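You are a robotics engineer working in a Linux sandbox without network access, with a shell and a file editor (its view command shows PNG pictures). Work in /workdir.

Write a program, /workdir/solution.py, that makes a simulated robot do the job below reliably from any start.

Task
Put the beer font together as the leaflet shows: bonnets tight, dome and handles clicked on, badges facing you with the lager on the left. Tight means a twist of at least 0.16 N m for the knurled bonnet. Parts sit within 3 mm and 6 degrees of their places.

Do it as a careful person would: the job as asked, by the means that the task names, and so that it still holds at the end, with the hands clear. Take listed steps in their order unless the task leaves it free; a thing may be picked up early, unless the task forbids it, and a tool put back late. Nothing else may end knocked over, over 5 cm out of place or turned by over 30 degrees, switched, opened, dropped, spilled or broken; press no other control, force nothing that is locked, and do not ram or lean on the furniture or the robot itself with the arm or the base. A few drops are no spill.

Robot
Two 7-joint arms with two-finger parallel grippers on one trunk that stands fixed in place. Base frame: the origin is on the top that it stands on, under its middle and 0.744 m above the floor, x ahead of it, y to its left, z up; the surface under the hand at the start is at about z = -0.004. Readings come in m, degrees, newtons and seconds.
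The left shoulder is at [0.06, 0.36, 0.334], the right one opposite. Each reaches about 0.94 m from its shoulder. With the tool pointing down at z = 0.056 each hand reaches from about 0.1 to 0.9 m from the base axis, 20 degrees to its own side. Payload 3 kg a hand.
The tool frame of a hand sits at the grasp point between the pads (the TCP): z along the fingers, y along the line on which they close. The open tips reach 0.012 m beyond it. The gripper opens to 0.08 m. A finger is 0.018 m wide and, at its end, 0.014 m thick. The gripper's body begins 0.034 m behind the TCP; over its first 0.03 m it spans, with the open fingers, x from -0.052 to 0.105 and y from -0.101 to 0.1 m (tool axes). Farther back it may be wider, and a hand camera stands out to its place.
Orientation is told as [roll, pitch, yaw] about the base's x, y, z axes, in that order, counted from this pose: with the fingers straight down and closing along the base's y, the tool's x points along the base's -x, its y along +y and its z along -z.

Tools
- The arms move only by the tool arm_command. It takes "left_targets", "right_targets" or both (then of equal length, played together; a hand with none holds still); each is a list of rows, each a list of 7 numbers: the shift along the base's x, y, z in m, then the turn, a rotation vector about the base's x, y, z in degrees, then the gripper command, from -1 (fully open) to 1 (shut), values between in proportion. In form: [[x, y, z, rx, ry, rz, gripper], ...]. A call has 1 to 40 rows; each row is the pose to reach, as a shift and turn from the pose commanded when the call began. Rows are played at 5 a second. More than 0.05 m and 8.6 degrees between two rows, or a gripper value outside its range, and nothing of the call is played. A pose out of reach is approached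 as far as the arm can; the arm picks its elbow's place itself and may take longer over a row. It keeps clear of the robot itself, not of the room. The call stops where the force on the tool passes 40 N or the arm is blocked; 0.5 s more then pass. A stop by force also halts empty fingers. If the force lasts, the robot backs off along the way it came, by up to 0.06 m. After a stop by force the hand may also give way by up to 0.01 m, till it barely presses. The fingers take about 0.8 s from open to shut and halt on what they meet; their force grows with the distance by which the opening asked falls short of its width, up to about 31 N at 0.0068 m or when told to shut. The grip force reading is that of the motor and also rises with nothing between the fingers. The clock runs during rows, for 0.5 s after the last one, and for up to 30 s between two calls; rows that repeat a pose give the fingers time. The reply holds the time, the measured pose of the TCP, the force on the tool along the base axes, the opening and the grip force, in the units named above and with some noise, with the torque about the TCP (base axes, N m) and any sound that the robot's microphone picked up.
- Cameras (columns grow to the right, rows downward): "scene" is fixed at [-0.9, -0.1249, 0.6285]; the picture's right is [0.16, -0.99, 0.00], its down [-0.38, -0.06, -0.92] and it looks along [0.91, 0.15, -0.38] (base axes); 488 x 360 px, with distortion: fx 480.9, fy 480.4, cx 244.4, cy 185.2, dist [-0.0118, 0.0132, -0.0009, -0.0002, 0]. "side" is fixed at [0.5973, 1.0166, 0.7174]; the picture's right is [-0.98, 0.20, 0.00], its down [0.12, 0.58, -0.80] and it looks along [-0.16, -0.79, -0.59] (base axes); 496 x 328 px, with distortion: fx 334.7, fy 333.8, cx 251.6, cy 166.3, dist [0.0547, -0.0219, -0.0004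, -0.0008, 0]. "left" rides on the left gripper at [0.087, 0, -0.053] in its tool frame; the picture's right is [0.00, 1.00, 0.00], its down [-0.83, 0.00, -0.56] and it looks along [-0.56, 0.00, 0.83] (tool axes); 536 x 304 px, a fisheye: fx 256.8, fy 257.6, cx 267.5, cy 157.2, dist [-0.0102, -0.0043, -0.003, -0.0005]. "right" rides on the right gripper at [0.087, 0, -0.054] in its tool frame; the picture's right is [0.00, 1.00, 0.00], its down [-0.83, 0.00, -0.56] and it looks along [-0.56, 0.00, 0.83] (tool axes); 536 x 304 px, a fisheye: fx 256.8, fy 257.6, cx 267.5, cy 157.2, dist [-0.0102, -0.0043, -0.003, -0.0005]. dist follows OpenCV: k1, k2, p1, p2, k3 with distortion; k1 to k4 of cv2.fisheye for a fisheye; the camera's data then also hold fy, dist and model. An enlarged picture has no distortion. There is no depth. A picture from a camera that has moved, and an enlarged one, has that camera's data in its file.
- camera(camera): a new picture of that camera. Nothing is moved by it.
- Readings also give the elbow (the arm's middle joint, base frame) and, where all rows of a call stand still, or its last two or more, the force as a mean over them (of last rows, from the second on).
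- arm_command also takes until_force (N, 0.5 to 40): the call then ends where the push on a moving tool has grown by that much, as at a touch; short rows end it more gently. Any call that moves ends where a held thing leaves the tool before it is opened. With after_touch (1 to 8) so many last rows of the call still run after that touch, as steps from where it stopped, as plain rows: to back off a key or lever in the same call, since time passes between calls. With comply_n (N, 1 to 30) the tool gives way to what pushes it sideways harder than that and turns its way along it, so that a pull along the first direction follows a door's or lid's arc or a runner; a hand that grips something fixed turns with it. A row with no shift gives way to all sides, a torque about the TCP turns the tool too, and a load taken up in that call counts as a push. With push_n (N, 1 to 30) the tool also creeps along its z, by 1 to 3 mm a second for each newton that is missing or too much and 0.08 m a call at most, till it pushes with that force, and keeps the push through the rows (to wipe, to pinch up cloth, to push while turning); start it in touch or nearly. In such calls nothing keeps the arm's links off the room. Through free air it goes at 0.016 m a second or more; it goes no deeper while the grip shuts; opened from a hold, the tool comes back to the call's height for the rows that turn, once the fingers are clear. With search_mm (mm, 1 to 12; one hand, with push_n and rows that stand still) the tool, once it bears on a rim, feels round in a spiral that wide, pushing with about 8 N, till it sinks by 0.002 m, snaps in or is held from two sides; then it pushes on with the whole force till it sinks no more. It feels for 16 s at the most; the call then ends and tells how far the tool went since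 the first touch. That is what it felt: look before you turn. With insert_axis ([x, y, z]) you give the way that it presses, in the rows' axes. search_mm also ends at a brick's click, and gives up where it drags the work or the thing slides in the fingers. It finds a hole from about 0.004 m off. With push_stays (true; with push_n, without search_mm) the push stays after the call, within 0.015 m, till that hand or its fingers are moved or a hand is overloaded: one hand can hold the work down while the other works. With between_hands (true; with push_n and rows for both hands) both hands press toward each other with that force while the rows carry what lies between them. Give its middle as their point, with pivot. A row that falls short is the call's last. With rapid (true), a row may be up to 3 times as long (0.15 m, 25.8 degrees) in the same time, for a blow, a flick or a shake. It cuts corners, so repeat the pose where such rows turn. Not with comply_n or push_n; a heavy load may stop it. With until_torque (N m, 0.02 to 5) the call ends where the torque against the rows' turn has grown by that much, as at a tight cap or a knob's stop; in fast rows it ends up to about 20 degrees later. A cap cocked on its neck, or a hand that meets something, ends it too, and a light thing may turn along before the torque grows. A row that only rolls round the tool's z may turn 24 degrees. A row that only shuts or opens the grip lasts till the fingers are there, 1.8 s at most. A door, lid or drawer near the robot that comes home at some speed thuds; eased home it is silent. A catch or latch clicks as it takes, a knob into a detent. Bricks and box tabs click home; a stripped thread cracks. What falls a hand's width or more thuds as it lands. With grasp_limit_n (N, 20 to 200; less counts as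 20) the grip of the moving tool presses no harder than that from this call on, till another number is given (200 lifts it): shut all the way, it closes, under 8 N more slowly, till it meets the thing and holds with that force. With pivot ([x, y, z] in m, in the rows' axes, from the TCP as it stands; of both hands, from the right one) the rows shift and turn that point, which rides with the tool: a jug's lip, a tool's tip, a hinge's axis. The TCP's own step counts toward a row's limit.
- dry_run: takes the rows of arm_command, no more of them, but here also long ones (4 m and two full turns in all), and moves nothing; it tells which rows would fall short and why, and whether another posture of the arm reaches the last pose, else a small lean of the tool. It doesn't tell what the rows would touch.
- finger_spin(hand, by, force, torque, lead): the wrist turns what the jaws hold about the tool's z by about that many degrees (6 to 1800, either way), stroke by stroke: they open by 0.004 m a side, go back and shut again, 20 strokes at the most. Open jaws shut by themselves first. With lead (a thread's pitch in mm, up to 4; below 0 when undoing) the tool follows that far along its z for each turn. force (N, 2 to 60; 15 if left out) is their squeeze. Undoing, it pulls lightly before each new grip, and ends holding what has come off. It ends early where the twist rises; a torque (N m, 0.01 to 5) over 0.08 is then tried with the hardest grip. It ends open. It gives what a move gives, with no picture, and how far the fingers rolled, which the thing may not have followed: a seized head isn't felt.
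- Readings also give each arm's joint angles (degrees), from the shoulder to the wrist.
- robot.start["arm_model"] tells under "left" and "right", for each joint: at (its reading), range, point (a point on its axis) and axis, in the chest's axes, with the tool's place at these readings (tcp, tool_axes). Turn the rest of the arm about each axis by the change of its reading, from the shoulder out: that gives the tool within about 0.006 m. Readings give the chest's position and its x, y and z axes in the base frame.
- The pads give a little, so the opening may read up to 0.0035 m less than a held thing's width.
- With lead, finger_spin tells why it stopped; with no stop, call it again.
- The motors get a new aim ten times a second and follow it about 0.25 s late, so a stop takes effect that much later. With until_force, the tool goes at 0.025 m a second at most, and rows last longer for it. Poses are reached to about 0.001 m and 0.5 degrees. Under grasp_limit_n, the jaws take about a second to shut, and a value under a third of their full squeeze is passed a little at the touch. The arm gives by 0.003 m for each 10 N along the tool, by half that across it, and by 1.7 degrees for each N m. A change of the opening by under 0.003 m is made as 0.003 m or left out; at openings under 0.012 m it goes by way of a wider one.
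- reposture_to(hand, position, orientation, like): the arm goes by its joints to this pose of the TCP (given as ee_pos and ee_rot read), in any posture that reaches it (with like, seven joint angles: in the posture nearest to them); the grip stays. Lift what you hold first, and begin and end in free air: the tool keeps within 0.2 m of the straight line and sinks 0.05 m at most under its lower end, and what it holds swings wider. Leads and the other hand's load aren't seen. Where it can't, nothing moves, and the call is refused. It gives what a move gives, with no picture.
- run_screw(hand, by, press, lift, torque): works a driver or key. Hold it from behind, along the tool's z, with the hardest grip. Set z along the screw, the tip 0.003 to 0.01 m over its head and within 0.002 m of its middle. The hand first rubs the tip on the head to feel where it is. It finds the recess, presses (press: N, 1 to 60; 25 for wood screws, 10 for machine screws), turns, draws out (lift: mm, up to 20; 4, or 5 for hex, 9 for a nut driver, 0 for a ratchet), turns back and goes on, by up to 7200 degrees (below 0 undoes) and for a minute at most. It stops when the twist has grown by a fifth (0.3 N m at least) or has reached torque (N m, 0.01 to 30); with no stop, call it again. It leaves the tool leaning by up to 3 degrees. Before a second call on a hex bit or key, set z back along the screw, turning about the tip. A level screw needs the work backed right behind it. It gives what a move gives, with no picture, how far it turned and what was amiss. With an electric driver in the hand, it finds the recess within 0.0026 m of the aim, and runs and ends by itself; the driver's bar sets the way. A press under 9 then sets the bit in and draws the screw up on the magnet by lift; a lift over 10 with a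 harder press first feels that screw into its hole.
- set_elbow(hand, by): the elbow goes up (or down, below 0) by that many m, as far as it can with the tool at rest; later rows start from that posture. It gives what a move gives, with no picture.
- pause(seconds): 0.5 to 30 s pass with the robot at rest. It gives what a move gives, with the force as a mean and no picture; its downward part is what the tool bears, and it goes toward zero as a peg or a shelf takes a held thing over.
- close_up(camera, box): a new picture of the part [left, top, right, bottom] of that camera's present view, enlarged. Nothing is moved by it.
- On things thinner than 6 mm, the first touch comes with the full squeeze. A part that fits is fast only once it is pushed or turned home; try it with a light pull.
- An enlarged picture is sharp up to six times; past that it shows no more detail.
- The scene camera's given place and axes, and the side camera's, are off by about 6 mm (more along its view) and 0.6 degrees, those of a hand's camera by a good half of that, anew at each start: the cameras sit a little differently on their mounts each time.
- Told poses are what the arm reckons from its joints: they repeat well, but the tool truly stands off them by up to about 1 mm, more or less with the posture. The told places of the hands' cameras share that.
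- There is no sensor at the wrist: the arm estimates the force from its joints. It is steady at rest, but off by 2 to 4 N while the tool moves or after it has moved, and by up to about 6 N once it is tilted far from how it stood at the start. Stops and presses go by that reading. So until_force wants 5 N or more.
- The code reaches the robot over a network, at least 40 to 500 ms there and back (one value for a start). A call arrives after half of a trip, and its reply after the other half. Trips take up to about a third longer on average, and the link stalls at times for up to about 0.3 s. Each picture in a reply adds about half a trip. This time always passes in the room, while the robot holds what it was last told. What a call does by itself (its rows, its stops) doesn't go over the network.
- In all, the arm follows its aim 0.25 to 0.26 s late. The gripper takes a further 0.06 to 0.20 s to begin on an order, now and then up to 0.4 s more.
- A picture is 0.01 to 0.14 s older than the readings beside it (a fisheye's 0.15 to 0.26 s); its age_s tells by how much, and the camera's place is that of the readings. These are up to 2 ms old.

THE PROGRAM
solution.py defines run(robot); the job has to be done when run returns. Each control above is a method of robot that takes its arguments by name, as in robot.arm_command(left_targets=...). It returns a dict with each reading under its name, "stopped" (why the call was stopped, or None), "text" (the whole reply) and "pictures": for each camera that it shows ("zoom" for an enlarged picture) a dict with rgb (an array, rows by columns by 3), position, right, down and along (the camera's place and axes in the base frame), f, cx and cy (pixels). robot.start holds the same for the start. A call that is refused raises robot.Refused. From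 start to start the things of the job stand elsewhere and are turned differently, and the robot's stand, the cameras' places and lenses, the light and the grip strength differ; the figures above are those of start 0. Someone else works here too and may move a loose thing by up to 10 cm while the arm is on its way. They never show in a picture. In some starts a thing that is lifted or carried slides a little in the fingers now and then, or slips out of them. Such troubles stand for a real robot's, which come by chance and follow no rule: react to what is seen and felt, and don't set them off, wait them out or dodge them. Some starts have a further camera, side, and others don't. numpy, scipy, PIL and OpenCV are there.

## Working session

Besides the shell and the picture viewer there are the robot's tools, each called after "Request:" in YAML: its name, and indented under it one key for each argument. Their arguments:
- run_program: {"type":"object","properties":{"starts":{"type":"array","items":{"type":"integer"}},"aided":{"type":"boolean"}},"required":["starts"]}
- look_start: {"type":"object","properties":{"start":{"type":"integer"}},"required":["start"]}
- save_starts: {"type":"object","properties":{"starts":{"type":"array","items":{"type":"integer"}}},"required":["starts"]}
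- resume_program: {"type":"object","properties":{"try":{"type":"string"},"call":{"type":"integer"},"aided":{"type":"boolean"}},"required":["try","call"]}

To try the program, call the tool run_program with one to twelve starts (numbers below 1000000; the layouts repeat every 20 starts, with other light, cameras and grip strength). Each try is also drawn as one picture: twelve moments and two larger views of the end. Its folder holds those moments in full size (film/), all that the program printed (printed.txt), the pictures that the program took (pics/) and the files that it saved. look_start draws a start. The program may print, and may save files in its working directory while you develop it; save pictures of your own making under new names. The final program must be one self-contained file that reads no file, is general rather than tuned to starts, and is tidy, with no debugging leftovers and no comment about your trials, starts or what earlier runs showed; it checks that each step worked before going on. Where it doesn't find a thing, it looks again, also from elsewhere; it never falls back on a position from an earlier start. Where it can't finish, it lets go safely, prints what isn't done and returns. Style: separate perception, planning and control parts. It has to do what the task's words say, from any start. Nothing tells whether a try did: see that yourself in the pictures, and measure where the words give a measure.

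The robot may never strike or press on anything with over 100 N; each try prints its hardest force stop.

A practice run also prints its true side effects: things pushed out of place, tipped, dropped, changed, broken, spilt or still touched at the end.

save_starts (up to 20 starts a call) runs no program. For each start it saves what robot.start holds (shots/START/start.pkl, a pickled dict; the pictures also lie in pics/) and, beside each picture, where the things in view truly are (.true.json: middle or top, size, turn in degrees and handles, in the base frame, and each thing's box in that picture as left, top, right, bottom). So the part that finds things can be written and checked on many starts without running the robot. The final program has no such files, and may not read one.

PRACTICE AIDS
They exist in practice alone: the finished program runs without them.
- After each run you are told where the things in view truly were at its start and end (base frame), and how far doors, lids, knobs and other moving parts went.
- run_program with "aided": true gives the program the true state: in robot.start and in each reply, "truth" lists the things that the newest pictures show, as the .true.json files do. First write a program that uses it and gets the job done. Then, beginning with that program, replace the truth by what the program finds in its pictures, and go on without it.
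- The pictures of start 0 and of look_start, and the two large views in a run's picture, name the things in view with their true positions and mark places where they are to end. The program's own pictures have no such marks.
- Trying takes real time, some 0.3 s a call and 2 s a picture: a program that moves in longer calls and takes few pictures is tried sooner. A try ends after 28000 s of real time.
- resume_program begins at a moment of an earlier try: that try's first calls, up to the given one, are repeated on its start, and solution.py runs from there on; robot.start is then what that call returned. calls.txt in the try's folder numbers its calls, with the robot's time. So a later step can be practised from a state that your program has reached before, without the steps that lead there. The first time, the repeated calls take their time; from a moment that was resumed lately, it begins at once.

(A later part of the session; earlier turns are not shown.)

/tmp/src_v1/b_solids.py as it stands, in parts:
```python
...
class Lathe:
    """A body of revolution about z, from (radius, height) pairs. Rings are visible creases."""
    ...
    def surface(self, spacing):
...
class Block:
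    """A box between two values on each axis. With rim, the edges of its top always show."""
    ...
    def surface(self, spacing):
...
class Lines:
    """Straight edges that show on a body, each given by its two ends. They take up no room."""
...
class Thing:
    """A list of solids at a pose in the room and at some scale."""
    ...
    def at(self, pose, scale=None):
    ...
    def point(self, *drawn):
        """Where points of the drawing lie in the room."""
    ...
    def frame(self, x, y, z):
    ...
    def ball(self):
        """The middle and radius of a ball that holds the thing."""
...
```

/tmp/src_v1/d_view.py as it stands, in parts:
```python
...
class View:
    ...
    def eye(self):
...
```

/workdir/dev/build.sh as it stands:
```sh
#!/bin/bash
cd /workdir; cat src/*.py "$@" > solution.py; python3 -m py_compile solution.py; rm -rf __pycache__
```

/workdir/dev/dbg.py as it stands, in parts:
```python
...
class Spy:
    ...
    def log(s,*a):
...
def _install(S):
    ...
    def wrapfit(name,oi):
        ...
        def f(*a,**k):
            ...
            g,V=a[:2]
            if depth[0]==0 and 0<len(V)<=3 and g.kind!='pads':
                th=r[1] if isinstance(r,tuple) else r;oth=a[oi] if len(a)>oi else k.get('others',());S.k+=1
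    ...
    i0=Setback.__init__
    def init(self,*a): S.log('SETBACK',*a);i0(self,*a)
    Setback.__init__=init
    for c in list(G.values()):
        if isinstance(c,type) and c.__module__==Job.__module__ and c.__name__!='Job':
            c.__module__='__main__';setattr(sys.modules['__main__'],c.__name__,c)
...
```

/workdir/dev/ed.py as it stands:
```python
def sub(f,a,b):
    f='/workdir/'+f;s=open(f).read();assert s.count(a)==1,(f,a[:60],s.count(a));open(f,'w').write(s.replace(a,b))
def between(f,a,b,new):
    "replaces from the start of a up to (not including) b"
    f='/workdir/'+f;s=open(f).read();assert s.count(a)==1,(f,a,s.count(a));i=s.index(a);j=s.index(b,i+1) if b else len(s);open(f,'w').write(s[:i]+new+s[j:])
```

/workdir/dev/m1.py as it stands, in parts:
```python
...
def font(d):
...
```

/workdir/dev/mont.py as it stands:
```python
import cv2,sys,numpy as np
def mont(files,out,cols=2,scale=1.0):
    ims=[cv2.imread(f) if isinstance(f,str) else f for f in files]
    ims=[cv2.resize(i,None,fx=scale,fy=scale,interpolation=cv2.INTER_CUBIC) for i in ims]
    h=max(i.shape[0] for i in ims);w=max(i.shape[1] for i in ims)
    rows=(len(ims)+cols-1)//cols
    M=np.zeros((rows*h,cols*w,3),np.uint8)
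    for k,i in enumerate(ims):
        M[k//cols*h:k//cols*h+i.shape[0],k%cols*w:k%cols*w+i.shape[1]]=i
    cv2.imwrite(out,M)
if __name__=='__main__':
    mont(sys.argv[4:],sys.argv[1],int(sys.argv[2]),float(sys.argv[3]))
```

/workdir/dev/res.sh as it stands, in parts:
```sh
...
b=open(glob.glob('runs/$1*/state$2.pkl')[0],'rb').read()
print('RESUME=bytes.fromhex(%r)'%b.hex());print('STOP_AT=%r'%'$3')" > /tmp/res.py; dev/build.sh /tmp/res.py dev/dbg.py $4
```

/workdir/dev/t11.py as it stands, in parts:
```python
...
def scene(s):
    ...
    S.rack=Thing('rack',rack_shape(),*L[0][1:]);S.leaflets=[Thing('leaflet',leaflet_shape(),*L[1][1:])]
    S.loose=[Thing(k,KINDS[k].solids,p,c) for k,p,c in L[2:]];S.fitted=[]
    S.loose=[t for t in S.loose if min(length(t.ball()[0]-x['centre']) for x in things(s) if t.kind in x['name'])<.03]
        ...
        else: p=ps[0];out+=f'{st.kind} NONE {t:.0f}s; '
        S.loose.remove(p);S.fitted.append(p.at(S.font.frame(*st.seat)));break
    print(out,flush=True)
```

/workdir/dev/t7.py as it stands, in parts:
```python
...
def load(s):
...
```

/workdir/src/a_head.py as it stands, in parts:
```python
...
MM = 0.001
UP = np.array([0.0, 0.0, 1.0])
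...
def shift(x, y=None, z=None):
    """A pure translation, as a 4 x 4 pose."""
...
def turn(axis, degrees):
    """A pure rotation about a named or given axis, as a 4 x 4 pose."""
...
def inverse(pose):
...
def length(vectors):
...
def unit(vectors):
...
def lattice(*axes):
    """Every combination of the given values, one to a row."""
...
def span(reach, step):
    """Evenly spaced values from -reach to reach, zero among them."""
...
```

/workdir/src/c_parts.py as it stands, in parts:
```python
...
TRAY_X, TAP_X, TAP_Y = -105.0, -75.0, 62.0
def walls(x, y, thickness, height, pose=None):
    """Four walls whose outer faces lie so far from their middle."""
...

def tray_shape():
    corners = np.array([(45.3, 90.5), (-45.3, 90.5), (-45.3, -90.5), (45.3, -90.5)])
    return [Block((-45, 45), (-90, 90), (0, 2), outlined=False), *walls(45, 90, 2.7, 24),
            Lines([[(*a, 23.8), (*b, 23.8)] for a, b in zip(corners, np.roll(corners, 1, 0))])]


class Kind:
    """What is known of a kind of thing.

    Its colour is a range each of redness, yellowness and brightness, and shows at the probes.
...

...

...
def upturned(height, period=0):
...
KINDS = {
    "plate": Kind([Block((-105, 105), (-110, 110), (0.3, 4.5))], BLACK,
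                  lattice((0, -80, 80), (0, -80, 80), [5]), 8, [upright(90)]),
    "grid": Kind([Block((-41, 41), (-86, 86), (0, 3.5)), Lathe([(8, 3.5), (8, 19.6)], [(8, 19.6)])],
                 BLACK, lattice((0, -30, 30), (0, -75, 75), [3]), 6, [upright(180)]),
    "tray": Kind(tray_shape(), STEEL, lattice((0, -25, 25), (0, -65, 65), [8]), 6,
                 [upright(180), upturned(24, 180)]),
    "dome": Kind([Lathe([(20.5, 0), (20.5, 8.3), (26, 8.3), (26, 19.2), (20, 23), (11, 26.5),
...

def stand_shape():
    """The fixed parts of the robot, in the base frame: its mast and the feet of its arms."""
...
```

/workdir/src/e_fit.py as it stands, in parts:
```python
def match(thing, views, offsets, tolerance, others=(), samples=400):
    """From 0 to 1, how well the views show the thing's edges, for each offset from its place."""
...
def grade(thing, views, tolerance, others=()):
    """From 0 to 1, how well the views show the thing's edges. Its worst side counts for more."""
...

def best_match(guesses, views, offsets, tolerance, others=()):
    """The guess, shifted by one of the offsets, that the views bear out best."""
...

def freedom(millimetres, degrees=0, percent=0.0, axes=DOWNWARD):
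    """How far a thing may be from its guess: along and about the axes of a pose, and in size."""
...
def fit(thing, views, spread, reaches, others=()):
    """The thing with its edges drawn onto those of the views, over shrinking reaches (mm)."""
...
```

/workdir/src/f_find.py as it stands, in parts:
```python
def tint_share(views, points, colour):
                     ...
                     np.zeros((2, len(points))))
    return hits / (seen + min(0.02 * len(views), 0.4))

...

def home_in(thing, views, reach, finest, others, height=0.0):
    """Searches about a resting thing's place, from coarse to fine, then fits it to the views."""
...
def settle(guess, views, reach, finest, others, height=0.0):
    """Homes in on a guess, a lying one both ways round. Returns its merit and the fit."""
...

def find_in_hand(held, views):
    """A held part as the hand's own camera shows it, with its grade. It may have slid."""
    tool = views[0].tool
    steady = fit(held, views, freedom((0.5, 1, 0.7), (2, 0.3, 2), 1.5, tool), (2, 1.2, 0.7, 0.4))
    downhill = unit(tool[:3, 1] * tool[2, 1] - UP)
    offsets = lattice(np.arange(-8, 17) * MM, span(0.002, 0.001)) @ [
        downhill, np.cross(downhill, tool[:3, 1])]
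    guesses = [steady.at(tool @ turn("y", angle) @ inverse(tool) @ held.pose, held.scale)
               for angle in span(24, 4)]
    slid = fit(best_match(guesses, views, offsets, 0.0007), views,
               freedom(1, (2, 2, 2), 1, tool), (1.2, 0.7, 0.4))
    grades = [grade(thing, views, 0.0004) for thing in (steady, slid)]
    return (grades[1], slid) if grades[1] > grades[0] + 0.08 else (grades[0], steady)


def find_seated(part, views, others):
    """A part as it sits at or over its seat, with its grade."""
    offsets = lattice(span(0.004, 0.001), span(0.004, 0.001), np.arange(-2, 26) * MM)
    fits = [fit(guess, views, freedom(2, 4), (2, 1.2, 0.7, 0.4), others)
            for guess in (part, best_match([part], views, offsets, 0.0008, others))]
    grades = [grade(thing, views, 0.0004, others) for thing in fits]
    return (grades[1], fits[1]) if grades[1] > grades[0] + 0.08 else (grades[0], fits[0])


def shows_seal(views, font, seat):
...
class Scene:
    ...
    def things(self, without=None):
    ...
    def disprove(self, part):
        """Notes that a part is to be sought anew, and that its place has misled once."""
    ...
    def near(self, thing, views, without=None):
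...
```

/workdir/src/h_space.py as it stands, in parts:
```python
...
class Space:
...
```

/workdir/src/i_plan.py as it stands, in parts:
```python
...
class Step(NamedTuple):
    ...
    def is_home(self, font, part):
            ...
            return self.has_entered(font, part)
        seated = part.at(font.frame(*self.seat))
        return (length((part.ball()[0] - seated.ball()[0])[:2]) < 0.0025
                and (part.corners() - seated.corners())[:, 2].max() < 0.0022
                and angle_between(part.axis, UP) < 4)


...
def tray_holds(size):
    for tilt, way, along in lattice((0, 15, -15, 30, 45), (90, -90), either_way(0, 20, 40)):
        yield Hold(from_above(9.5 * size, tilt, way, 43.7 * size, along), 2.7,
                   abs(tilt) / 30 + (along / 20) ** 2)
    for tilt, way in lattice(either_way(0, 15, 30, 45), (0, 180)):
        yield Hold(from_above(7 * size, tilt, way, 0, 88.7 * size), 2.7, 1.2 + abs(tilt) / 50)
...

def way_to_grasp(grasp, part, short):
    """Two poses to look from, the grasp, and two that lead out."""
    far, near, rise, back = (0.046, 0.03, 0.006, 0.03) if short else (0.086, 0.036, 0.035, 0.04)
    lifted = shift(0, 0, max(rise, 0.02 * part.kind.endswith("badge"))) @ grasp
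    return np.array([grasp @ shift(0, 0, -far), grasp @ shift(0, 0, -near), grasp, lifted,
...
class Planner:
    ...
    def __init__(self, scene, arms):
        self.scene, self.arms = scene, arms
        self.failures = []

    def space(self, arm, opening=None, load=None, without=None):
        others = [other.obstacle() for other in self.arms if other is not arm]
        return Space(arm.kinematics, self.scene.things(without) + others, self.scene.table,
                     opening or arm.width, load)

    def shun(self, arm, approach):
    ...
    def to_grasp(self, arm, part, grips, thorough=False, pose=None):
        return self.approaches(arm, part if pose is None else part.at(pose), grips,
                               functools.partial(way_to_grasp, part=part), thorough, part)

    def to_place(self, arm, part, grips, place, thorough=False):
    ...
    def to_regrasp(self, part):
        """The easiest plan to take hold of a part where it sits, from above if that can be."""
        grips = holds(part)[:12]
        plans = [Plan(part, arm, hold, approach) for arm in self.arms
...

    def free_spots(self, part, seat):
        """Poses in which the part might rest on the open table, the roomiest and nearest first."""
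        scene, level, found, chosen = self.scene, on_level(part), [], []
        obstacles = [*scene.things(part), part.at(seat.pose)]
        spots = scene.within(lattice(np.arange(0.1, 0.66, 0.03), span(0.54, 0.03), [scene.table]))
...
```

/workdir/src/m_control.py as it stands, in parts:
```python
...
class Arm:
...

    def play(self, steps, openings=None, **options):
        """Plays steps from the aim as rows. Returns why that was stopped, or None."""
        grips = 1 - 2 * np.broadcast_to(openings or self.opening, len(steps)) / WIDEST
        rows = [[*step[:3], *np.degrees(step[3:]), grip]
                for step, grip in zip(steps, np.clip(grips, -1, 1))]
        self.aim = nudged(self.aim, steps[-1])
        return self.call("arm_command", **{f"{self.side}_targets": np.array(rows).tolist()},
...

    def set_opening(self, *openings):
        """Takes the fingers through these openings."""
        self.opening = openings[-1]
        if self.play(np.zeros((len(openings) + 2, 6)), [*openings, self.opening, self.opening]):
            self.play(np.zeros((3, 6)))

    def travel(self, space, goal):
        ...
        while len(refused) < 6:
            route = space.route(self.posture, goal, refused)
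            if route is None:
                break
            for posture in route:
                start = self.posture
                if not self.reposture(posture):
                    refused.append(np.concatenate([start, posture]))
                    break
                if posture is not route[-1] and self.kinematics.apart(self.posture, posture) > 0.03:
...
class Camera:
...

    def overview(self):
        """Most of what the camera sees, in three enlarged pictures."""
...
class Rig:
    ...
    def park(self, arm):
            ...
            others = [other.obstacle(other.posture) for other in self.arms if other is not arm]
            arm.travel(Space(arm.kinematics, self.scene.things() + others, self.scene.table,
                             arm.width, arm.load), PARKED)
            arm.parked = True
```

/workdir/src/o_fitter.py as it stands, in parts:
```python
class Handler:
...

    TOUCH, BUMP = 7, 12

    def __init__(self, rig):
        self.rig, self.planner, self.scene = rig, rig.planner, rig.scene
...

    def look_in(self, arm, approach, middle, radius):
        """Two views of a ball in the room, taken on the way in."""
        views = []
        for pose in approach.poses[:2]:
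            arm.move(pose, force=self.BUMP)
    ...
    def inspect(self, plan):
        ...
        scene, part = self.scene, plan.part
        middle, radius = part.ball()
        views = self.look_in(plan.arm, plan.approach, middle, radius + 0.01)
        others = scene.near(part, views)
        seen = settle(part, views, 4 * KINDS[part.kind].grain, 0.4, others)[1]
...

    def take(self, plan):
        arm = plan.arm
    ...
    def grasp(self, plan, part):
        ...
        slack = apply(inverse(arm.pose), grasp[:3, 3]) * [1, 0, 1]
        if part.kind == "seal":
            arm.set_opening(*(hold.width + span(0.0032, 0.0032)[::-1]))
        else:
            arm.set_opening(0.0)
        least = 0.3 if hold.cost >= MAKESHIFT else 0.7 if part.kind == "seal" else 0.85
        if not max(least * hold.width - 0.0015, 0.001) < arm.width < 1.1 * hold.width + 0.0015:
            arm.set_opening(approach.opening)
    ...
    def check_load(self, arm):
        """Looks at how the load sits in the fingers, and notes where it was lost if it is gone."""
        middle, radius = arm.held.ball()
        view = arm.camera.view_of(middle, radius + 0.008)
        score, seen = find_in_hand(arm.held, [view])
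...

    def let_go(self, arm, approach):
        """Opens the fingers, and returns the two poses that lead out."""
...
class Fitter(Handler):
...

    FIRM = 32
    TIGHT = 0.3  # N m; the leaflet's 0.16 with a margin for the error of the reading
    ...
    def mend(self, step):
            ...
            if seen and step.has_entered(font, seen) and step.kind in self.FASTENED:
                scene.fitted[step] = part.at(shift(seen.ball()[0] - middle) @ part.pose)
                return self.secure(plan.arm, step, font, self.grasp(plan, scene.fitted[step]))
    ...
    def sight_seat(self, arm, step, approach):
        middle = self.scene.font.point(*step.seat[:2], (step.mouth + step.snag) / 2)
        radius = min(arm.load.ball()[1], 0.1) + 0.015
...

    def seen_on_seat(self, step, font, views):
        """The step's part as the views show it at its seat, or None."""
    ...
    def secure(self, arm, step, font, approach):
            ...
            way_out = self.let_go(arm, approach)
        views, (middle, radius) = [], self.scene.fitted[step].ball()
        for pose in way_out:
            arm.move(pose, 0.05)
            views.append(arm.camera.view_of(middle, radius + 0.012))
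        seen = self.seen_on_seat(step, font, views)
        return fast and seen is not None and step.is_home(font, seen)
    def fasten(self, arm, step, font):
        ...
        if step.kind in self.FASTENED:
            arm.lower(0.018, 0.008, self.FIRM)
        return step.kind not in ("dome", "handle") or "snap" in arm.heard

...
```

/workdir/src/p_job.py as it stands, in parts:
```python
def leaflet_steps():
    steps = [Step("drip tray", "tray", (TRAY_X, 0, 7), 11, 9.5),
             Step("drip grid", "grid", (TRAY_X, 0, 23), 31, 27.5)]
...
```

```bash
cd /workdir/dev && cat > /tmp/e1.py <<'EOF'
from ed import *
# shapes
between('src/c_parts.py','def tray_shape():','class Kind:','''def tray_shape():
    corners = np.array([(45.3, 90.5), (-45.3, 90.5), (-45.3, -90.5), (45.3, -90.5)])
    rim = [[(*a, 22.7), (*b, 22.7)] for a, b in zip(corners, np.roll(corners, 1, 0))]
    ledges = [[(-42, y, 16), (42, y, 16)] for y in (-80.8, 80.8)]
    return [Block((-45, 45), (-90, 90), (0, 2), outlined=False), *walls(45, 90, 2.7, 22.8),
            Lines(rim + ledges)]


''')
sub('src/c_parts.py','upturned(24, 180)','upturned(22.8, 180)')
between('src/c_parts.py','def stand_shape():',None,'''FEET = np.array([(60, 360, 0), (60, -360, 0)])


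def stand_shape():
    """The fixed parts of the robot, in the base frame: its mast and the feet of its arms."""
    solids = [Lathe([(58, -12), (58, 60), (45, 60), (45, 95)], pose=shift(-15, 0, 0)),
              Block((-140, 62), (-32, 32), (88, 120)),
              Lathe([(27, 0), (27, 900)], pose=shift(-24, 0, 100) @ turn("y", -11))]
    for foot in map(shift, FEET):
        solids += [Block((-150, 97), (-93, 93), (-12, 1), pose=foot),
                   Block((-155, -20), (-92, 92), (0, 75), pose=foot),
                   Lathe([(82, 0), (74, 50), (60, 140), (58, 215)], pose=foot)]
    return solids


def berth_shape():
    """The room around the feet of the arms that the robot keeps its hands out of."""
    return [Lathe([(97, -12), (97, 170), (80, 190), (80, 215)], pose=shift(foot)) for foot in FEET]

''')
# perception
sub('src/f_find.py','min(0.02 * len(views), 0.4))','np.clip(0.02 * len(views), 0.02, 0.4))')
between('src/e_fit.py','def best_match(','def freedom(','''def best_match(guesses, views, offsets, tolerance, others=(), toll=0.0):
    """The guess, shifted by one of the offsets, that the views bear out best.

    The toll is taken off the score for each metre of the shift.
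    """
    scores = np.array([match(guess, views, offsets, tolerance, others) for guess in guesses])
    guess, offset = np.unravel_index((scores - toll * length(offsets)).argmax(), scores.shape)
    return guesses[guess].at(shift(offsets[offset]) @ guesses[guess].pose)


''')
between('src/f_find.py','def find_in_hand(','def find_seated(','''def find_in_hand(held, views):
    """A held part as the hand's own camera shows it, with its grade.

    It may have slid or swung between the pads, and the grid may have turned about its knob.
    A seal is squeezed out of round, so its sides say nothing of its place.
    """
    tool, rigid = views[0].tool, held.kind != "seal"
    steady = fit(held, views, freedom((0.5, rigid, 0.7), (2, 0.3, 2), 1.5 * rigid, tool),
                 (2, 1.2, 0.7, 0.4))
    downhill = unit(tool[:3, 1] * tool[2, 1] - UP)
    offsets = lattice(np.arange(-8, 17) * MM, span(0.002, 0.001)) @ [
        downhill, np.cross(downhill, tool[:3, 1])]
    slid, tolerance = held, max(0.7, 20 * held.ball()[1])
    for pivot in [held.pose @ turn("x", 90)] * (held.kind == "grid") + [tool]:
        guesses = [slid.at(pivot @ turn("y", angle) @ inverse(pivot) @ slid.pose)
                   for angle in span(24, 3)]
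        slid = best_match(guesses, views, offsets, tolerance * MM, toll=5)
    slid = fit(slid, views, freedom((1, rigid, 1), 2, rigid, tool),
               (2 * tolerance, 1.2 * tolerance, 0.7, 0.4))
    grades = [grade(thing, views, 0.0004) for thing in (steady, slid)]
    return (grades[1], slid) if grades[1] > grades[0] + 0.08 else (grades[0], steady)


''')
sub('src/f_find.py','''def home_in(''','''def framing(thing, margin):
    """Balls that between them hold a thing and a margin, each small enough for one picture."""
    middle, radius = thing.ball()
    if radius < 0.06:
        return [(middle, radius + margin)]
    return [(middle + along * radius * thing.pose[:3, 1], 0.55 * radius + margin)
            for along in (-0.55, 0.55)]


def home_in(''')
# planning
sub('src/i_plan.py','''    for tilt, way, along in lattice((0, 15, -15, 30, 45), (90, -90), either_way(0, 20, 40)):
        yield Hold(from_above(9.5 * size, tilt, way, 43.7 * size, along), 2.7,
                   abs(tilt) / 30 + (along / 20) ** 2)
''','''    for tilt, way in lattice((0, 15, -15, 30, 45), (90, -90)):
        yield Hold(from_above(8.5 * size, tilt, way, 43.7 * size), 2.7, abs(tilt) / 30)
''')
sub('src/i_plan.py','''def way_to_grasp(grasp, part, short):
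    """Two poses to look from, the grasp, and two that lead out."""
''','''def off_the_feet(part):
    """A small shift that takes a part away from the foot of an arm, if it lies against one."""
    away = ((part.surface(0.005)[:, None] - FEET * MM) * [1, 1, 0]).reshape(-1, 3)
    nearest = away[length(away).argmin()]
    return unit(nearest) * np.clip(0.105 - length(nearest), 0, 0.012)


def way_to_grasp(grasp, part, aside, short):
    """Two poses to look from, the grasp, and two that lead out."""
''')
sub('src/i_plan.py','''shift(0, 0, max(rise, 0.02 * part.kind.endswith("badge"))) @ grasp''','''shift(aside + max(rise, 0.02 * part.kind.endswith("badge")) * UP) @ grasp''')
sub('src/i_plan.py','''        return self.approaches(arm, part if pose is None else part.at(pose), grips,
                               functools.partial(way_to_grasp, part=part), thorough, part)
''','''        there = part if pose is None else part.at(pose)
        way = functools.partial(way_to_grasp, part=there, aside=off_the_feet(there))
        return self.approaches(arm, there, grips, way, thorough, part)
''')
sub('src/i_plan.py','''        self.failures = []

''','''        self.failures = []
        self.berth = Thing("berth", berth_shape(), np.eye(4))

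    def obstacles(self, without=None):
        return [*self.scene.things(without), self.berth]

''')
sub('src/i_plan.py','self.scene.things(without) + others, self.scene.table,','self.obstacles(without) + others, self.scene.table,')
sub('src/i_plan.py','obstacles = [*scene.things(part), part.at(seat.pose)]','obstacles = [*self.obstacles(part), part.at(seat.pose)]')
between('src/i_plan.py','        grips = holds(part)[:12]','    def free_spots','''        every, plan = [hold for hold in holds(part) if hold.cost < MAKESHIFT], None
        for grips, thorough in ((every[:12], False), (every, True)):
            plans = [Plan(part, arm, hold, approach) for arm in self.arms
                     for hold, approach in zip(grips, self.to_grasp(arm, part, grips, thorough))]
            plan = min(plans, key=lambda plan: (3 * plan.hold.cost + plan.approach.cost
                                                + 0.4 * plan.arm.parked))
            if plan.approach.cost < math.inf:
                break
        return plan

''')
sub('src/i_plan.py','''        seated = part.at(font.frame(*self.seat))
        return (length((part.ball()[0] - seated.ball()[0])[:2]) < 0.0025
                and (part.corners() - seated.corners())[:, 2].max() < 0.0022
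''','''        seated = part.at(font.frame(*self.seat))
        proud = 0.0035 if self.kind in ("tray", "grid") else 0.0022
        return (length((part.ball()[0] - seated.ball()[0])[:2]) < 0.0025
                and (part.corners() - seated.corners())[:, 2].max() < proud
''')
# control
sub('src/m_control.py','''    def set_opening(self, *openings):
        """Takes the fingers through these openings."""
        self.opening = openings[-1]
        if self.play(np.zeros((len(openings) + 2, 6)), [*openings, self.opening, self.opening]):
            self.play(np.zeros((3, 6)))
''','''    def set_opening(self, opening, **options):
        self.opening = opening
        if self.play(np.zeros((3, 6)), **options):
            self.play(np.zeros((3, 6)))
''')
sub('src/m_control.py','''    def play(self, steps, openings=None, **options):
        """Plays steps from the aim as rows. Returns why that was stopped, or None."""
        grips = 1 - 2 * np.broadcast_to(openings or self.opening, len(steps)) / WIDEST
        rows = [[*step[:3], *np.degrees(step[3:]), grip]
                for step, grip in zip(steps, np.clip(grips, -1, 1))]
''','''    def play(self, steps, **options):
        """Plays steps from the aim as rows. Returns why that was stopped, or None."""
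        grip = np.clip(1 - 2 * self.opening / WIDEST, -1, 1)
        rows = [[*step[:3], *np.degrees(step[3:]), grip] for step in steps]
''')
sub('src/m_control.py','''            route = space.route(self.posture, goal, refused)
            if route is None:
                break
''','''            route = space.route(self.posture, goal, refused)
            if route is None:
                legs = [space.route(*ends, refused) for ends in ((self.posture, PARKED),
                                                                 (PARKED, goal))]
                if None in legs:
                    break
                route = legs[0] + legs[1]
''')
sub('src/m_control.py','''            arm.travel(Space(arm.kinematics, self.scene.things() + others, self.scene.table,
''','''            arm.travel(Space(arm.kinematics, self.planner.obstacles() + others, self.scene.table,
''')
sub('src/m_control.py','''    def overview(self):''','''    def views_of(self, balls):
        return [self.view_of(middle, radius) for middle, radius in balls]

    def overview(self):''')
f='src/o_fitter.py'
between(f,'    def look_in(','    def take(','''    def look_in(self, arm, approach, balls):
        """Views of balls in the room, taken from two places on the way in."""
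        views = []
        for pose in approach.poses[:2]:
            arm.move(pose, force=self.BUMP)
            for view in arm.camera.views_of(balls):
                view.hand += [arm.held] if arm.load else []
                views.append(view)
        return views

    def inspect(self, plan):
        """Looks closely at a plan's part, and returns it as it is seen."""
        scene, part = self.scene, plan.part
        views = self.look_in(plan.arm, plan.approach, framing(part, 0.01))
        others = scene.near(part, views)
        seen = settle(part, views, 4 * KINDS[part.kind].grain, 0.4, others)[1]
        scene.loose.remove(part)
        latest = views[len(views) // 2:]
        if min(grade(seen, some, 0.0003, others) for some in (views, latest)) < 0.25:
            scene.disprove(part)
            raise Setback(f"the {part.kind} is not where it was")
        scene.loose.append(seen)
        return seen

''')
sub(f,'''        if part.kind == "seal":
            arm.set_opening(*(hold.width + span(0.0032, 0.0032)[::-1]))
        else:
            arm.set_opening(0.0)
        least = 0.3 if hold.cost >= MAKESHIFT else 0.7 if part.kind == "seal" else 0.85
''','''        arm.set_opening(0.0, grasp_limit_n=self.GENTLE if part.kind == "seal" else self.UNLIMITED)
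        least = 0.3 if hold.cost >= MAKESHIFT or part.kind == "seal" else 0.85
''')
sub(f,'    TOUCH, BUMP = 7, 12\n','    TOUCH, BUMP = 7, 12\n    GENTLE, UNLIMITED = 20, 200\n')
between(f,'        middle, radius = arm.held.ball()\n','    def let_go','''        views = arm.camera.views_of(framing(arm.held, 0.008))
        if arm.width < 0.001:
            self.scene.mislaid.append(arm.held)
            arm.load = None
            raise Setback(f"the {self.scene.mislaid[-1].kind} has slipped out of the fingers")
        score, seen = find_in_hand(arm.held, views)
        if score > 0.2:
            arm.load = arm.load.at(inverse(views[0].tool) @ seen.pose)

''')
sub(f,'''            middle, radius = part.ball()
            views = self.look_in(plan.arm, plan.approach, middle, radius + 0.025)
''','''            views = self.look_in(plan.arm, plan.approach, framing(part, 0.025))
''')
sub(f,'seen.ball()[0] - middle) @','seen.ball()[0] - part.ball()[0]) @')
between(f,'        middle = self.scene.font.point(*step.seat[:2], (step.mouth','    def seen_on_seat','''        seated = arm.load.at(self.scene.font.frame(*step.seat))
        height = self.scene.font.point(0, 0, (step.mouth + step.snag) / 2)[2]
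        balls = [((*middle[:2], height), radius) for middle, radius in framing(seated, 0.015)]
        return self.font_in(self.look_in(arm, approach, balls))

''')
sub(f,'''        views, (middle, radius) = [], self.scene.fitted[step].ball()
''','''        views = []
''')
sub(f,'''            views.append(arm.camera.view_of(middle, radius + 0.012))
''','''            views += arm.camera.views_of(framing(self.scene.fitted[step], 0.012))
''')
sub(f,'FIRM = 32','FIRM = 30')
sub(f,'''            arm.lower(0.018, 0.008, self.FIRM)
''','''            arm.push(arm.pose, 0.02)
            arm.lower(0.02, 0.008, self.FIRM)
''')
# debug
f='dev/dbg.py'
sub(f,"def init(self,*a): S.log('SETBACK',*a);i0(self,*a)","""def init(self,*a):
        i0(self,*a)
        if not isinstance(self,Refusal): S.log('SETBACK',*a);S.setbacks+=1
        if S.setbacks>G.get('MAX_SETBACKS',9): raise SystemExit""")
sub(f,"s.k=0;","s.k=0;s.setbacks=0;")
sub(f,"            s.n+=1\n","            s.n+=1\n            if s.n>1100: raise SystemExit\n")
sub(f,"0<len(V)<=3","0<len(V)<=4")
sub('dev/t11.py',"S.fitted=[]","S.fitted={}")
sub('dev/t11.py',"S.fitted.append(p.at(S.font.frame(*st.seat)))","S.fitted[st]=p.at(S.font.frame(*st.seat))")
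EOF
python3 - < /tmp/e1.py && cd .. && dev/build.sh dev/dbg.py && W=170 dev/lg.sh 018_start11 | head -40
```

```text
#20 repos l [396.7,-2.7,445.2] F [-1.4,1.4,-1.7] w 80.1 0.0 [38,5,10,93,-2,107,-2] LIKE [48. 5. -0. 93. -1. 107. -2.]  
SEEK grid 32 [(0.72,[123.0,22.0,3.0],1.0)] 10s
SEEK tray 32 [(0.51,[323.0,383.0,4.0],1.0)] 10s
SEEK dome 32 [(0.55,[372.0,535.0,7.0],1.0)] 1s
SEEK lager badge 32 [(0.59,[346.0,-121.0,31.0],1.0)] 3s
SEEK cider badge 32 [(0.54,[336.0,-219.0,31.0],1.0)] 3s
SEEK seal 32 [(0.78,[553.0,20.0,-1.0],1.0),(0.77,[239.0,217.0,-2.0],1.0)] 2s
SEEK bonnet 32 [(0.35,[462.0,419.0,0.0],1.0),(0.33,[464.0,283.0,1.0],1.0)] 2s
SEEK piston 32 [(0.59,[228.0,-219.0,19.0],1.0),(0.58,[238.0,-45.0,19.0],1.0)] 14s
SEEK handle 32 [(0.42,[483.0,-162.0,6.0],0.06),(0.37,[453.0,-207.0,5.0],0.03)] 10s
CHOOSE @67 drip tray ('right','tilt',0,0.0,0.65,0.017) 1s
FIT1 inspect tray [-2.17 -0.58 0.] [0.33 -0.31 -0.39] s1.000 g0.10>0.50 m0.50
FIT2 check_load tray [-0.04 -0.41 -0.13] [0.13 0.19 -0.2] s1.000 g0.26>0.50 m0.50
LOAD T[0.7 -0. 1.7] tilt 0/0
FIT3 font_in font [-0.54 0.22 0.01] [0. -0. 0.] s1.000 g0.45>0.51 
FIT4 check_load tray [-2.03 -0.17 -0.86] [-0.48 0.22 0.26] s0.999 g0.48>0.63 m0.63
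LOAD T[-0.6 -2.2 0.6] tilt 0/1
ENTER drip tray True [0.55 1.75 -2.2] T[-0.9 -2.6 1.3] tilt 1/1
FASTEN drip tray True
FIT5 seen_on_seat tray [0.28 -0.13 2.2] [-0.68 0.11 -0.22] s1.000 g0.17>0.59 m0.59
SEEN drip tray (True,([-0.01,-0.3 ,-2.24]),'T[-0.4 -0.7 1.4] tilt 0/1')
CHOOSE @105 drip grid ('right','tilt',-18,0.72,0.22,0.03) 2s
FIT6 inspect grid [-0.8 -0.45 0.09] [0.03 -0.16 -0.03] s1.000 g0.34>0.69 m0.69
FIT7 check_load grid [0. 0.07 -0.24] [0.07 -0.19 -0.13] s1.005 g0.43>0.55 m0.55
LOAD T[0.2 -0.3 0.5] tilt 0/0
FIT8 font_in font [-0.12 -0.02 -0.06] [-0. 0. -0.01] s1.000 g0.43>0.45 
FIT9 check_load grid [-0.12 -0.09 -0.41] [0.16 -0.19 0.09] s1.002 g0.31>0.63 m0.63
LOAD T[0.1 -0.3 -0.1] tilt 0/0
ENTER drip grid True [-0.27 0.3 -0.17] T[-0.3 0.2 -0.3] tilt 0/0
FASTEN drip grid True
FIT10 seen_on_seat grid [-0.01 -0.03 0.13] [0.05 -0.07 -0.18] s1.000 g0.37>0.38 m0.38
SEEN drip grid (True,([0.07,-0.05,-0.12]),'T[-0.6 0.6 -0.3] tilt 0/0')
CHOOSE @135 left seal ('right','tilt',0,0.0,0.2,0.029) 1s
FIT11 inspect seal [1.04 0.22 -0.91] [-0.09 0.6 -0.04] s1.000 g0.45>0.70 m0.70
#145 r 5x[0.0,0.0,0.0] [238.2,217.8,10.1] F [0.5,0.2,2.8] w 13.0 4.4  STOP row 5 (right hand): the held thing left the tool; the commanded pose is now the measured one 
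FIT12 check_load seal [0.11 0.13 0.52] [-0.16 -0.08 -0.01] s0.991 g0.20>0.41 m0.41
LOAD T[0.4 0.2 -0.6] tilt 0/1
FIT13 font_in font [0.27 0.27 0.06] [0. -0.05 0.01] s1.000 g0.37>0.52 
FIT14 check_load seal [-0.04 -0.5 0.06] [0.41 -0.08 -0.] s0.994 g0.43>0.50 m0.50
SETBACK the seal has slipped out of the fingers
```

```bash
cd /workdir/dev && python3 - <<'EOF'
from ed import *
sub('src/o_fitter.py','arm.push(arm.pose, 0.02)\n','arm.lower(arm.aim[2, 3] - arm.pose[2, 3], 0.02)\n')
sub('src/p_job.py','(TRAY_X, 0, 7), 11, 9.5','(TRAY_X, 0, 6.4), 11, 9')
EOF
cd .. && dev/build.sh dev/dbg.py
```

```text
(no output)
```

Request:
run_program:
  starts: [12]
  aided: true

```text
start 12: the program ran to its end; ended at 573 s after 336 calls; force stops 0; side effects: ft grid is still touched; picture: runs/020_start12/film.png
truly, at the start (base frame, m): steel drip tray middle [0.215, 0.345, 0.005], turned 111.0 degrees; black drip grid middle [0.136, -0.182, 0.003], turned -75.0 degrees; red seat seal middle [0.35, 0.235, -0.003], turned 35.0 degrees; white piston middle [0.24, -0.322, 0.019], turned -102.0 degrees; yellow lager badge middle [0.302, -0.206, 0.035], turned -94.0 degrees; red seat seal middle [0.324, 0.19, -0.003], turned 62.0 degrees; white piston middle [0.579, -0.129, 0.019], turned 27.0 degrees; green cider badge middle [0.295, -0.315, 0.035], turned -94.0 degrees; knurled bonnet middle [0.403, 0.2, 0.0], turned 125.0 degrees; black tap handle middle [0.492, -0.11, 0.005], turned -165.0 degrees; knurled bonnet middle [0.413, 0.283, 0.0], turned 27.0 degrees; black tap handle middle [0.461, -0.27, 0.005], turned -106.0 degrees; copper dome cap middle [0.139, 0.053, 0.007], turned -138.0 degrees; pillar candle middle [0.899, -0.229, 0.158],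 turned 86.0 degrees; pillar candle middle [0.891, -0.358, 0.147], turned 86.0 degrees; font leaflet middle [0.583, 0.352, 0.115], turned -89.0 degrees
truly, at the end (base frame, m): steel drip tray middle [0.264, 0.012, 0.012], turned -94.0 degrees; black drip grid middle [0.134, -0.185, 0.045], turned -78.0 degrees; red seat seal middle [0.35, 0.235, -0.003], turned 35.0 degrees; white piston middle [0.24, -0.322, 0.019], turned -102.0 degrees; yellow lager badge middle [0.302, -0.206, 0.035], turned -94.0 degrees; red seat seal middle [0.324, 0.19, -0.003], turned 62.0 degrees; white piston middle [0.579, -0.129, 0.019], turned 27.0 degrees; green cider badge middle [0.295, -0.315, 0.035], turned -94.0 degrees; knurled bonnet middle [0.403, 0.2, 0.0], turned 125.0 degrees; black tap handle middle [0.492, -0.11, 0.005], turned -165.0 degrees; knurled bonnet middle [0.413, 0.283, 0.0], turned 27.0 degrees; black tap handle middle [0.461, -0.27, 0.005], turned -106.0 degrees; copper dome cap middle [0.139, 0.053, 0.007], turned -138.0 degrees
drip tray: the fingers did not close on the tray
drip tray: the fingers did not close on the tray
drip tray: the left arm finds no way
drip tray: the fingers did not close on the tray
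drip tray: the fingers meet something
drip tray: the fingers did not close on the tray
drip tray: the fingers did not close on the tray
drip tray: the fingers meet something
drip tray: the fingers did not close on the tray
drip tray: done
```

```bash
cd /workdir; W=170 dev/lg.sh 020 | sed -n '10,70p'; W=190 dev/lg.sh 020 78 92
```

```text
CHOOSE @67 drip tray ('right','tilt',-30,1.8,1.0,0.017) 4s
FIT1 inspect tray [-5.75 0.19 3.58] [0.5 0.01 -0.31] s1.000 g0.10>0.40 m0.40
SETBACK the fingers did not close on the tray
SHIFT tray 4.711579738011387 ('right',(1.5),([0.28,0.3 ,-0.01]))
CHOOSE @85 drip tray ('right','tilt',15,1.5,0.27,0.017) 12s
FIT2 inspect tray [-6.26 -3.54 -1.4] [-0.02 0.26 -0.05] s1.000 g-0.00>0.39 m0.39
SETBACK the fingers did not close on the tray
SHIFT tray 4.7266742414507394 ('left',(0.5),([0.34,0.45,-0.01]))
CHOOSE @98 drip tray ('left','tilt',-15,0.5,1.56,0.017) 11s
FIT3 inspect tray [3.78 0.76 -1.32] [0.3 0.29 0.41] s1.000 g0.15>0.40 m0.38
FIT4 check_load tray [-0. 0.63 -0.02] [0.31 0.11 0.23] s0.996 g0.23>0.41 m0.41
LOAD T[0. 0.3 0.5] tilt 0/1
REFUSED reposture_to left [55. 21. -52. 158. 45. 8. 74.] [0.44 0.45 0.07] it found no way there; nothing moved
REFUSED reposture_to left [82. 45. -77. 159. 60. 37. 69.] [0.38 0.47 0.09] it found no way there; nothing moved
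REFUSED reposture_to left [52. 24. -50. 152. 111. 4. 9.] [0.42 0.49 0.08] it found no way there; nothing moved
REFUSED reposture_to left [67. 34. -63. 155. 85. 20. 39.] [0.42 0.48 0.07] it found no way there; nothing moved
REFUSED reposture_to left [82. 45. -77. 159. 60. 37. 69.] [0.38 0.47 0.09] it found no way there; nothing moved
REFUSED reposture_to left [90. 33. -90. 161. 59. 28. 60.] [0.41 0.47 0.13] it found no way there; nothing moved
SETBACK the left arm finds no way
FIT5 check_load tray [-0.14 -0.77 -0.05] [0.08 0.02 0.08] s1.000 g0.33>0.43 m0.43
LOAD T[-0.6 0.4 1.1] tilt 18/18
FIT6 check_load tray [-3.11 0.13 -0.06] [0.33 -18.87 1.28] s0.998 g0.04>0.14 m0.14
LOAD T[-1.3 0.1 6.7] tilt 19/0
CHOOSE @136 drip tray ('left','tilt',45,2.1,0.27,0.017) 4s
FIT7 inspect tray [-0.1 5.99 0.17] [-5.15 -0.34 4.9] s1.000 g0.01>0.45 m0.44
SETBACK the fingers did not close on the tray
CHOOSE @150 drip tray ('left','tilt',45,2.1,0.6,0.017) 4s
FIT8 inspect tray [-0.33 -3.32 0.16] [0.28 -0.04 0.42] s1.000 g0.07>0.45 m0.44
SETBACK the fingers meet something
CHOOSE @162 drip tray ('left','tilt',-15,1.5,1.26,0.017) 4s
FIT9 inspect tray [-1.57 0.37 -0.21] [0.17 0.25 0.28] s1.000 g0.30>0.43 m0.43
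SETBACK the fingers did not close on the tray
SHIFT tray 5.000147044984041 ('right',(1.2),([0.28,0.3 ,-0.01]))
CHOOSE @176 drip tray ('right','tilt',0,1.2,0.91,0.017) 11s
FIT10 inspect tray [-0.69 -4.15 0.21] [-0.09 -0.76 0.34] s1.000 g0.06>0.41 m0.40
SETBACK the fingers did not close on the tray
CHOOSE @193 drip tray ('right','tilt',45,2.1,1.04,0.017) 3s
FIT11 inspect tray [-1.29 -2.45 -0.74] [-0.08 0.52 -0.05] s1.000 g0.09>0.41 m0.40
SETBACK the fingers meet something
SHIFT tray 5.507898111431647 ('left',(1.2),([0.4 ,0.48,-0.01]))
CHOOSE @206 drip tray ('left','tilt',0,1.2,1.33,0.017) 13s
FIT12 inspect tray [-0.37 0.31 -1.] [-0.08 0.61 0.2] s1.000 g0.15>0.45 m0.45
SETBACK the fingers did not close on the tray
SHIFT tray 6.31457578811947 ('right',(0.5),([0.28,0.3 ,-0.01]))
CHOOSE @224 drip tray ('right','tilt',-15,0.5,2.6,0.017) 13s
#227 repos r [485.9,-753.2,441.5] F [-0.4,-0.1,-0.3] w 16.6 0.0 [-57,2,16,100,-6,76,-5] LIKE [-49. 2. 8. 100. -6. 76. -5.]  
FIT13 inspect tray [3.14 -0.06 -0.36] [0.1 -0.21 -0.03] s1.000 g0.28>0.36 m0.34
FIT14 check_load tray [0.1 -0.17 0.08] [0.38 -0.2 0.25] s1.002 g0.30>0.41 m0.41
LOAD T[0.4 -0.3 0.7] tilt 1/1
FIT15 check_load tray [0.31 0.13 5.9] [0.33 0.09 0.1] s0.999 g0.05>0.36 m0.36
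LOAD T[0.6 -0.4 1.5] tilt 1/0
CHOOSE @255 drip tray ('right','tilt',0,0.0,0.37,0.017) 1s
FIT16 inspect tray [-0.89 -0.6 0.7] [-0.52 -0.39 -0.49] s1.000 g0.19>0.39 m0.34
FIT17 check_load tray [0.21 -0.8 0.29] [-0.06 -0.02 -0.26] s0.998 g0.27>0.38 m0.38
LOAD T[1.8 0.3 0.9] tilt 0/0
FIT18 font_in font [0.23 0.44 -0.1] [0. 0. 0.] s1.000 g0.27>0.32 
FIT19 check_load tray [-0.28 0.23 -0.59] [-0.01 -0.09 -0.16] s0.998 g0.29>0.36 m0.36
LOAD T[-0.7 -0.7 0.7] tilt 0/0
ENTER drip tray True [-0.36 -0.13 -0.5] T[-0.5 -0.5 1.] tilt 0/0
FASTEN drip tray True
FIT20 seen_on_seat tray [-0.17 0.41 0.08] [0.01 0.1 0.48] s1.000 g0.30>0.39 m0.39
FIT1 inspect tray [-5.75 0.19 3.58] [0.5 0.01 -0.31] s1.000 g0.10>0.40 m0.40
#81 r 1x[-6.1,-2.9,-1.3] [263.0,261.0,44.9] F [0.3,0.2,1.2] w 16.6 0.1  
#82 r 8x[-16.8,-6.0,-31.2] uf=7 [245.8,254.7,13.0] F [-0.1,-1.0,-0.8] w 16.6 0.0  
#83 r 3x[0.0,0.0,0.0] grasp_limit_n=200 [245.8,254.9,13.1] F [-0.4,-0.4,-0.4] w 9.6 31.0  
#84 r 3x[0.0,0.0,0.0] [245.8,254.9,13.1] F [-0.3,-1.1,-1.0] w 16.6 0.0  
SETBACK the fingers did not close on the tray
#85 r 5x[22.9,9.0,32.5] [269.2,264.1,45.4] F [-2.0,-1.8,-0.4] w 16.6 0.1  
SHIFT tray 4.711579738011387 ('right',(1.5),([0.28,0.3 ,-0.01]))
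CHOOSE @85 drip tray ('right','tilt',15,1.5,0.27,0.017) 12s
#86 repos r [265.2,261.5,96.0] F [0.9,-0.8,-0.2] w 16.6 0.0 [42,46,32,93,-14,56,56]  
#90 r 5x[-11.7,-4.3,-49.1] uf=12 [253.9,256.6,46.5] F [0.5,-1.2,1.3] w 16.6 0.0  
FIT2 inspect tray [-6.26 -3.54 -1.4] [-0.02 0.26 -0.05] s1.000 g-0.00>0.39 m0.39
```

```bash
cd /workdir/dev && python3 vw.py 020 4 380 f16 f20; W=150 ./lg.sh 020 | sed -n '71,90p'; W=150 ./lg.sh 020 108 135 | grep -v REFUSED
```

```text
SEEN drip tray (True,([-0.38,0.14,-0.07]),'T[-0.5 -0.8 0.5] tilt 0/0')
CHOOSE @297 drip grid ('left','tilt',28,1.12,0.08,0.031) 4s
#302 repos l [615.9,342.7,422.3] F [-0.3,-1.4,-2.4] w 31.5 0.0 [-16,1,11,105,20,79,31] LIKE [-1. 1. -4. 105. 21. 79. 31.]  
FIT21 inspect grid [0.87 -0.3 -0.59] [-0.03 0.07 0.15] s1.000 g0.29>0.55 m0.55
FIT22 check_load grid [0. 0.13 0.14] [0. 0.18 -0.46] s0.998 g0.39>0.53 m0.53
LOAD T[0. 0.3 -0.3] tilt 0/0
REFUSED reposture_to left [161. -8. -70. 149. 94. 13. 116.] [0.07 -0.11 0.19] it found no way there; nothing moved
REFUSED reposture_to left [69. 14. 21. 136. 138. -15. 81.] [0.13 -0.06 0.12] it found no way there; nothing moved
REFUSED reposture_to left [156. 11. -66. 152. 128. -12. 106.] [0.2 0.03 0.14] it found no way there; nothing moved
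SETBACK the left arm finds no way
FIT23 check_load grid [-0.03 0.14 0.12] [0.31 0.16 0.4] s0.996 g0.30>0.55 m0.55
LOAD T[0.6 -0.2 0.] tilt 4/4
SETBACK stopped in row 4 (left hand): the force on the tool changed by as much as was asked; the commanded pose now lies on the row's line,as far alon
#109 l 5x[-4.4,12.4,-48.2] uf=12 [264.7,347.7,49.5] F [0.8,0.9,-0.2] w 16.6 0.0  
FIT3 inspect tray [3.78 0.76 -1.32] [0.3 0.29 0.41] s1.000 g0.15>0.40 m0.38
#113 l 1x[0.6,-4.2,0.5] [265.9,343.8,49.6] F [0.6,1.3,-1.0] w 16.6 0.0  
#114 l 8x[-3.2,9.0,-34.7] uf=7 [262.4,352.4,15.1] F [-0.5,1.1,0.0] w 16.6 0.0  
#115 l 3x[0.0,0.0,0.0] grasp_limit_n=200 [262.4,352.3,15.2] F [0.0,0.8,0.5] w 3.1 31.0  
#116 l 4x[11.1,4.2,35.0] [273.6,357.4,50.3] F [1.2,1.5,-3.1] w 3.1 30.8  
#117 l 5x[3.6,-10.0,38.6] [277.6,346.9,88.6] F [0.7,1.9,-4.0] w 3.1 30.3  
FIT4 check_load tray [-0. 0.63 -0.02] [0.31 0.11 0.23] s0.996 g0.23>0.41 m0.41
LOAD T[0. 0.3 0.5] tilt 0/1
#121 repos l [358.8,429.2,160.0] F [2.2,0.6,-3.2] w 3.1 30.7 [22,3,-23,145,161,-29,-52]  
#122 repos l [390.7,477.3,109.4] F [-0.5,-0.2,-3.6] w 3.1 30.9 [35,13,-35,149,135,-13,-20]  
SETBACK the left arm finds no way
FIT5 check_load tray [-0.14 -0.77 -0.05] [0.08 0.02 0.08] s1.000 g0.33>0.43 m0.43
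LOAD T[-0.6 0.4 1.1] tilt 18/18
#126 repos l [264.4,351.9,84.9] F [8.6,4.4,-1.8] w 3.1 30.6 [32,13,-8,156,156,-24,-24]  
#127 l 4x[-2.3,0.6,-40.2] uf=12 [262.6,352.6,48.0] F [11.7,2.7,8.2] w 4.7 31.3  
#128 l 1x[-0.5,-0.1,-3.3] uf=12 [262.3,353.1,43.7] F [11.4,4.8,6.5] w 5.6 31.3  
FIT6 check_load tray [-3.11 0.13 -0.06] [0.33 -18.87 1.28] s0.998 g0.04>0.14 m0.14
LOAD T[-1.3 0.1 6.7] tilt 19/0
#132 l 12x[0.0,0.0,-35.2] uf=7 [261.0,353.0,33.2] F [9.6,4.3,2.9] w 7.3 30.6  STOP row 6 (left uf) 
#133 l 3x[0.0,0.0,0.0] [261.0,352.7,33.0] F [1.8,0.4,-0.4] w 18.6 0.0  
#134 l 4x[3.4,-9.0,33.5] [262.7,344.2,64.9] F [0.7,1.4,-1.7] w 18.6 0.1  
#135 l 1x[1.7,-0.2,1.8] [264.6,343.9,67.5] F [1.0,0.5,-1.1] w 18.6 0.0  
```

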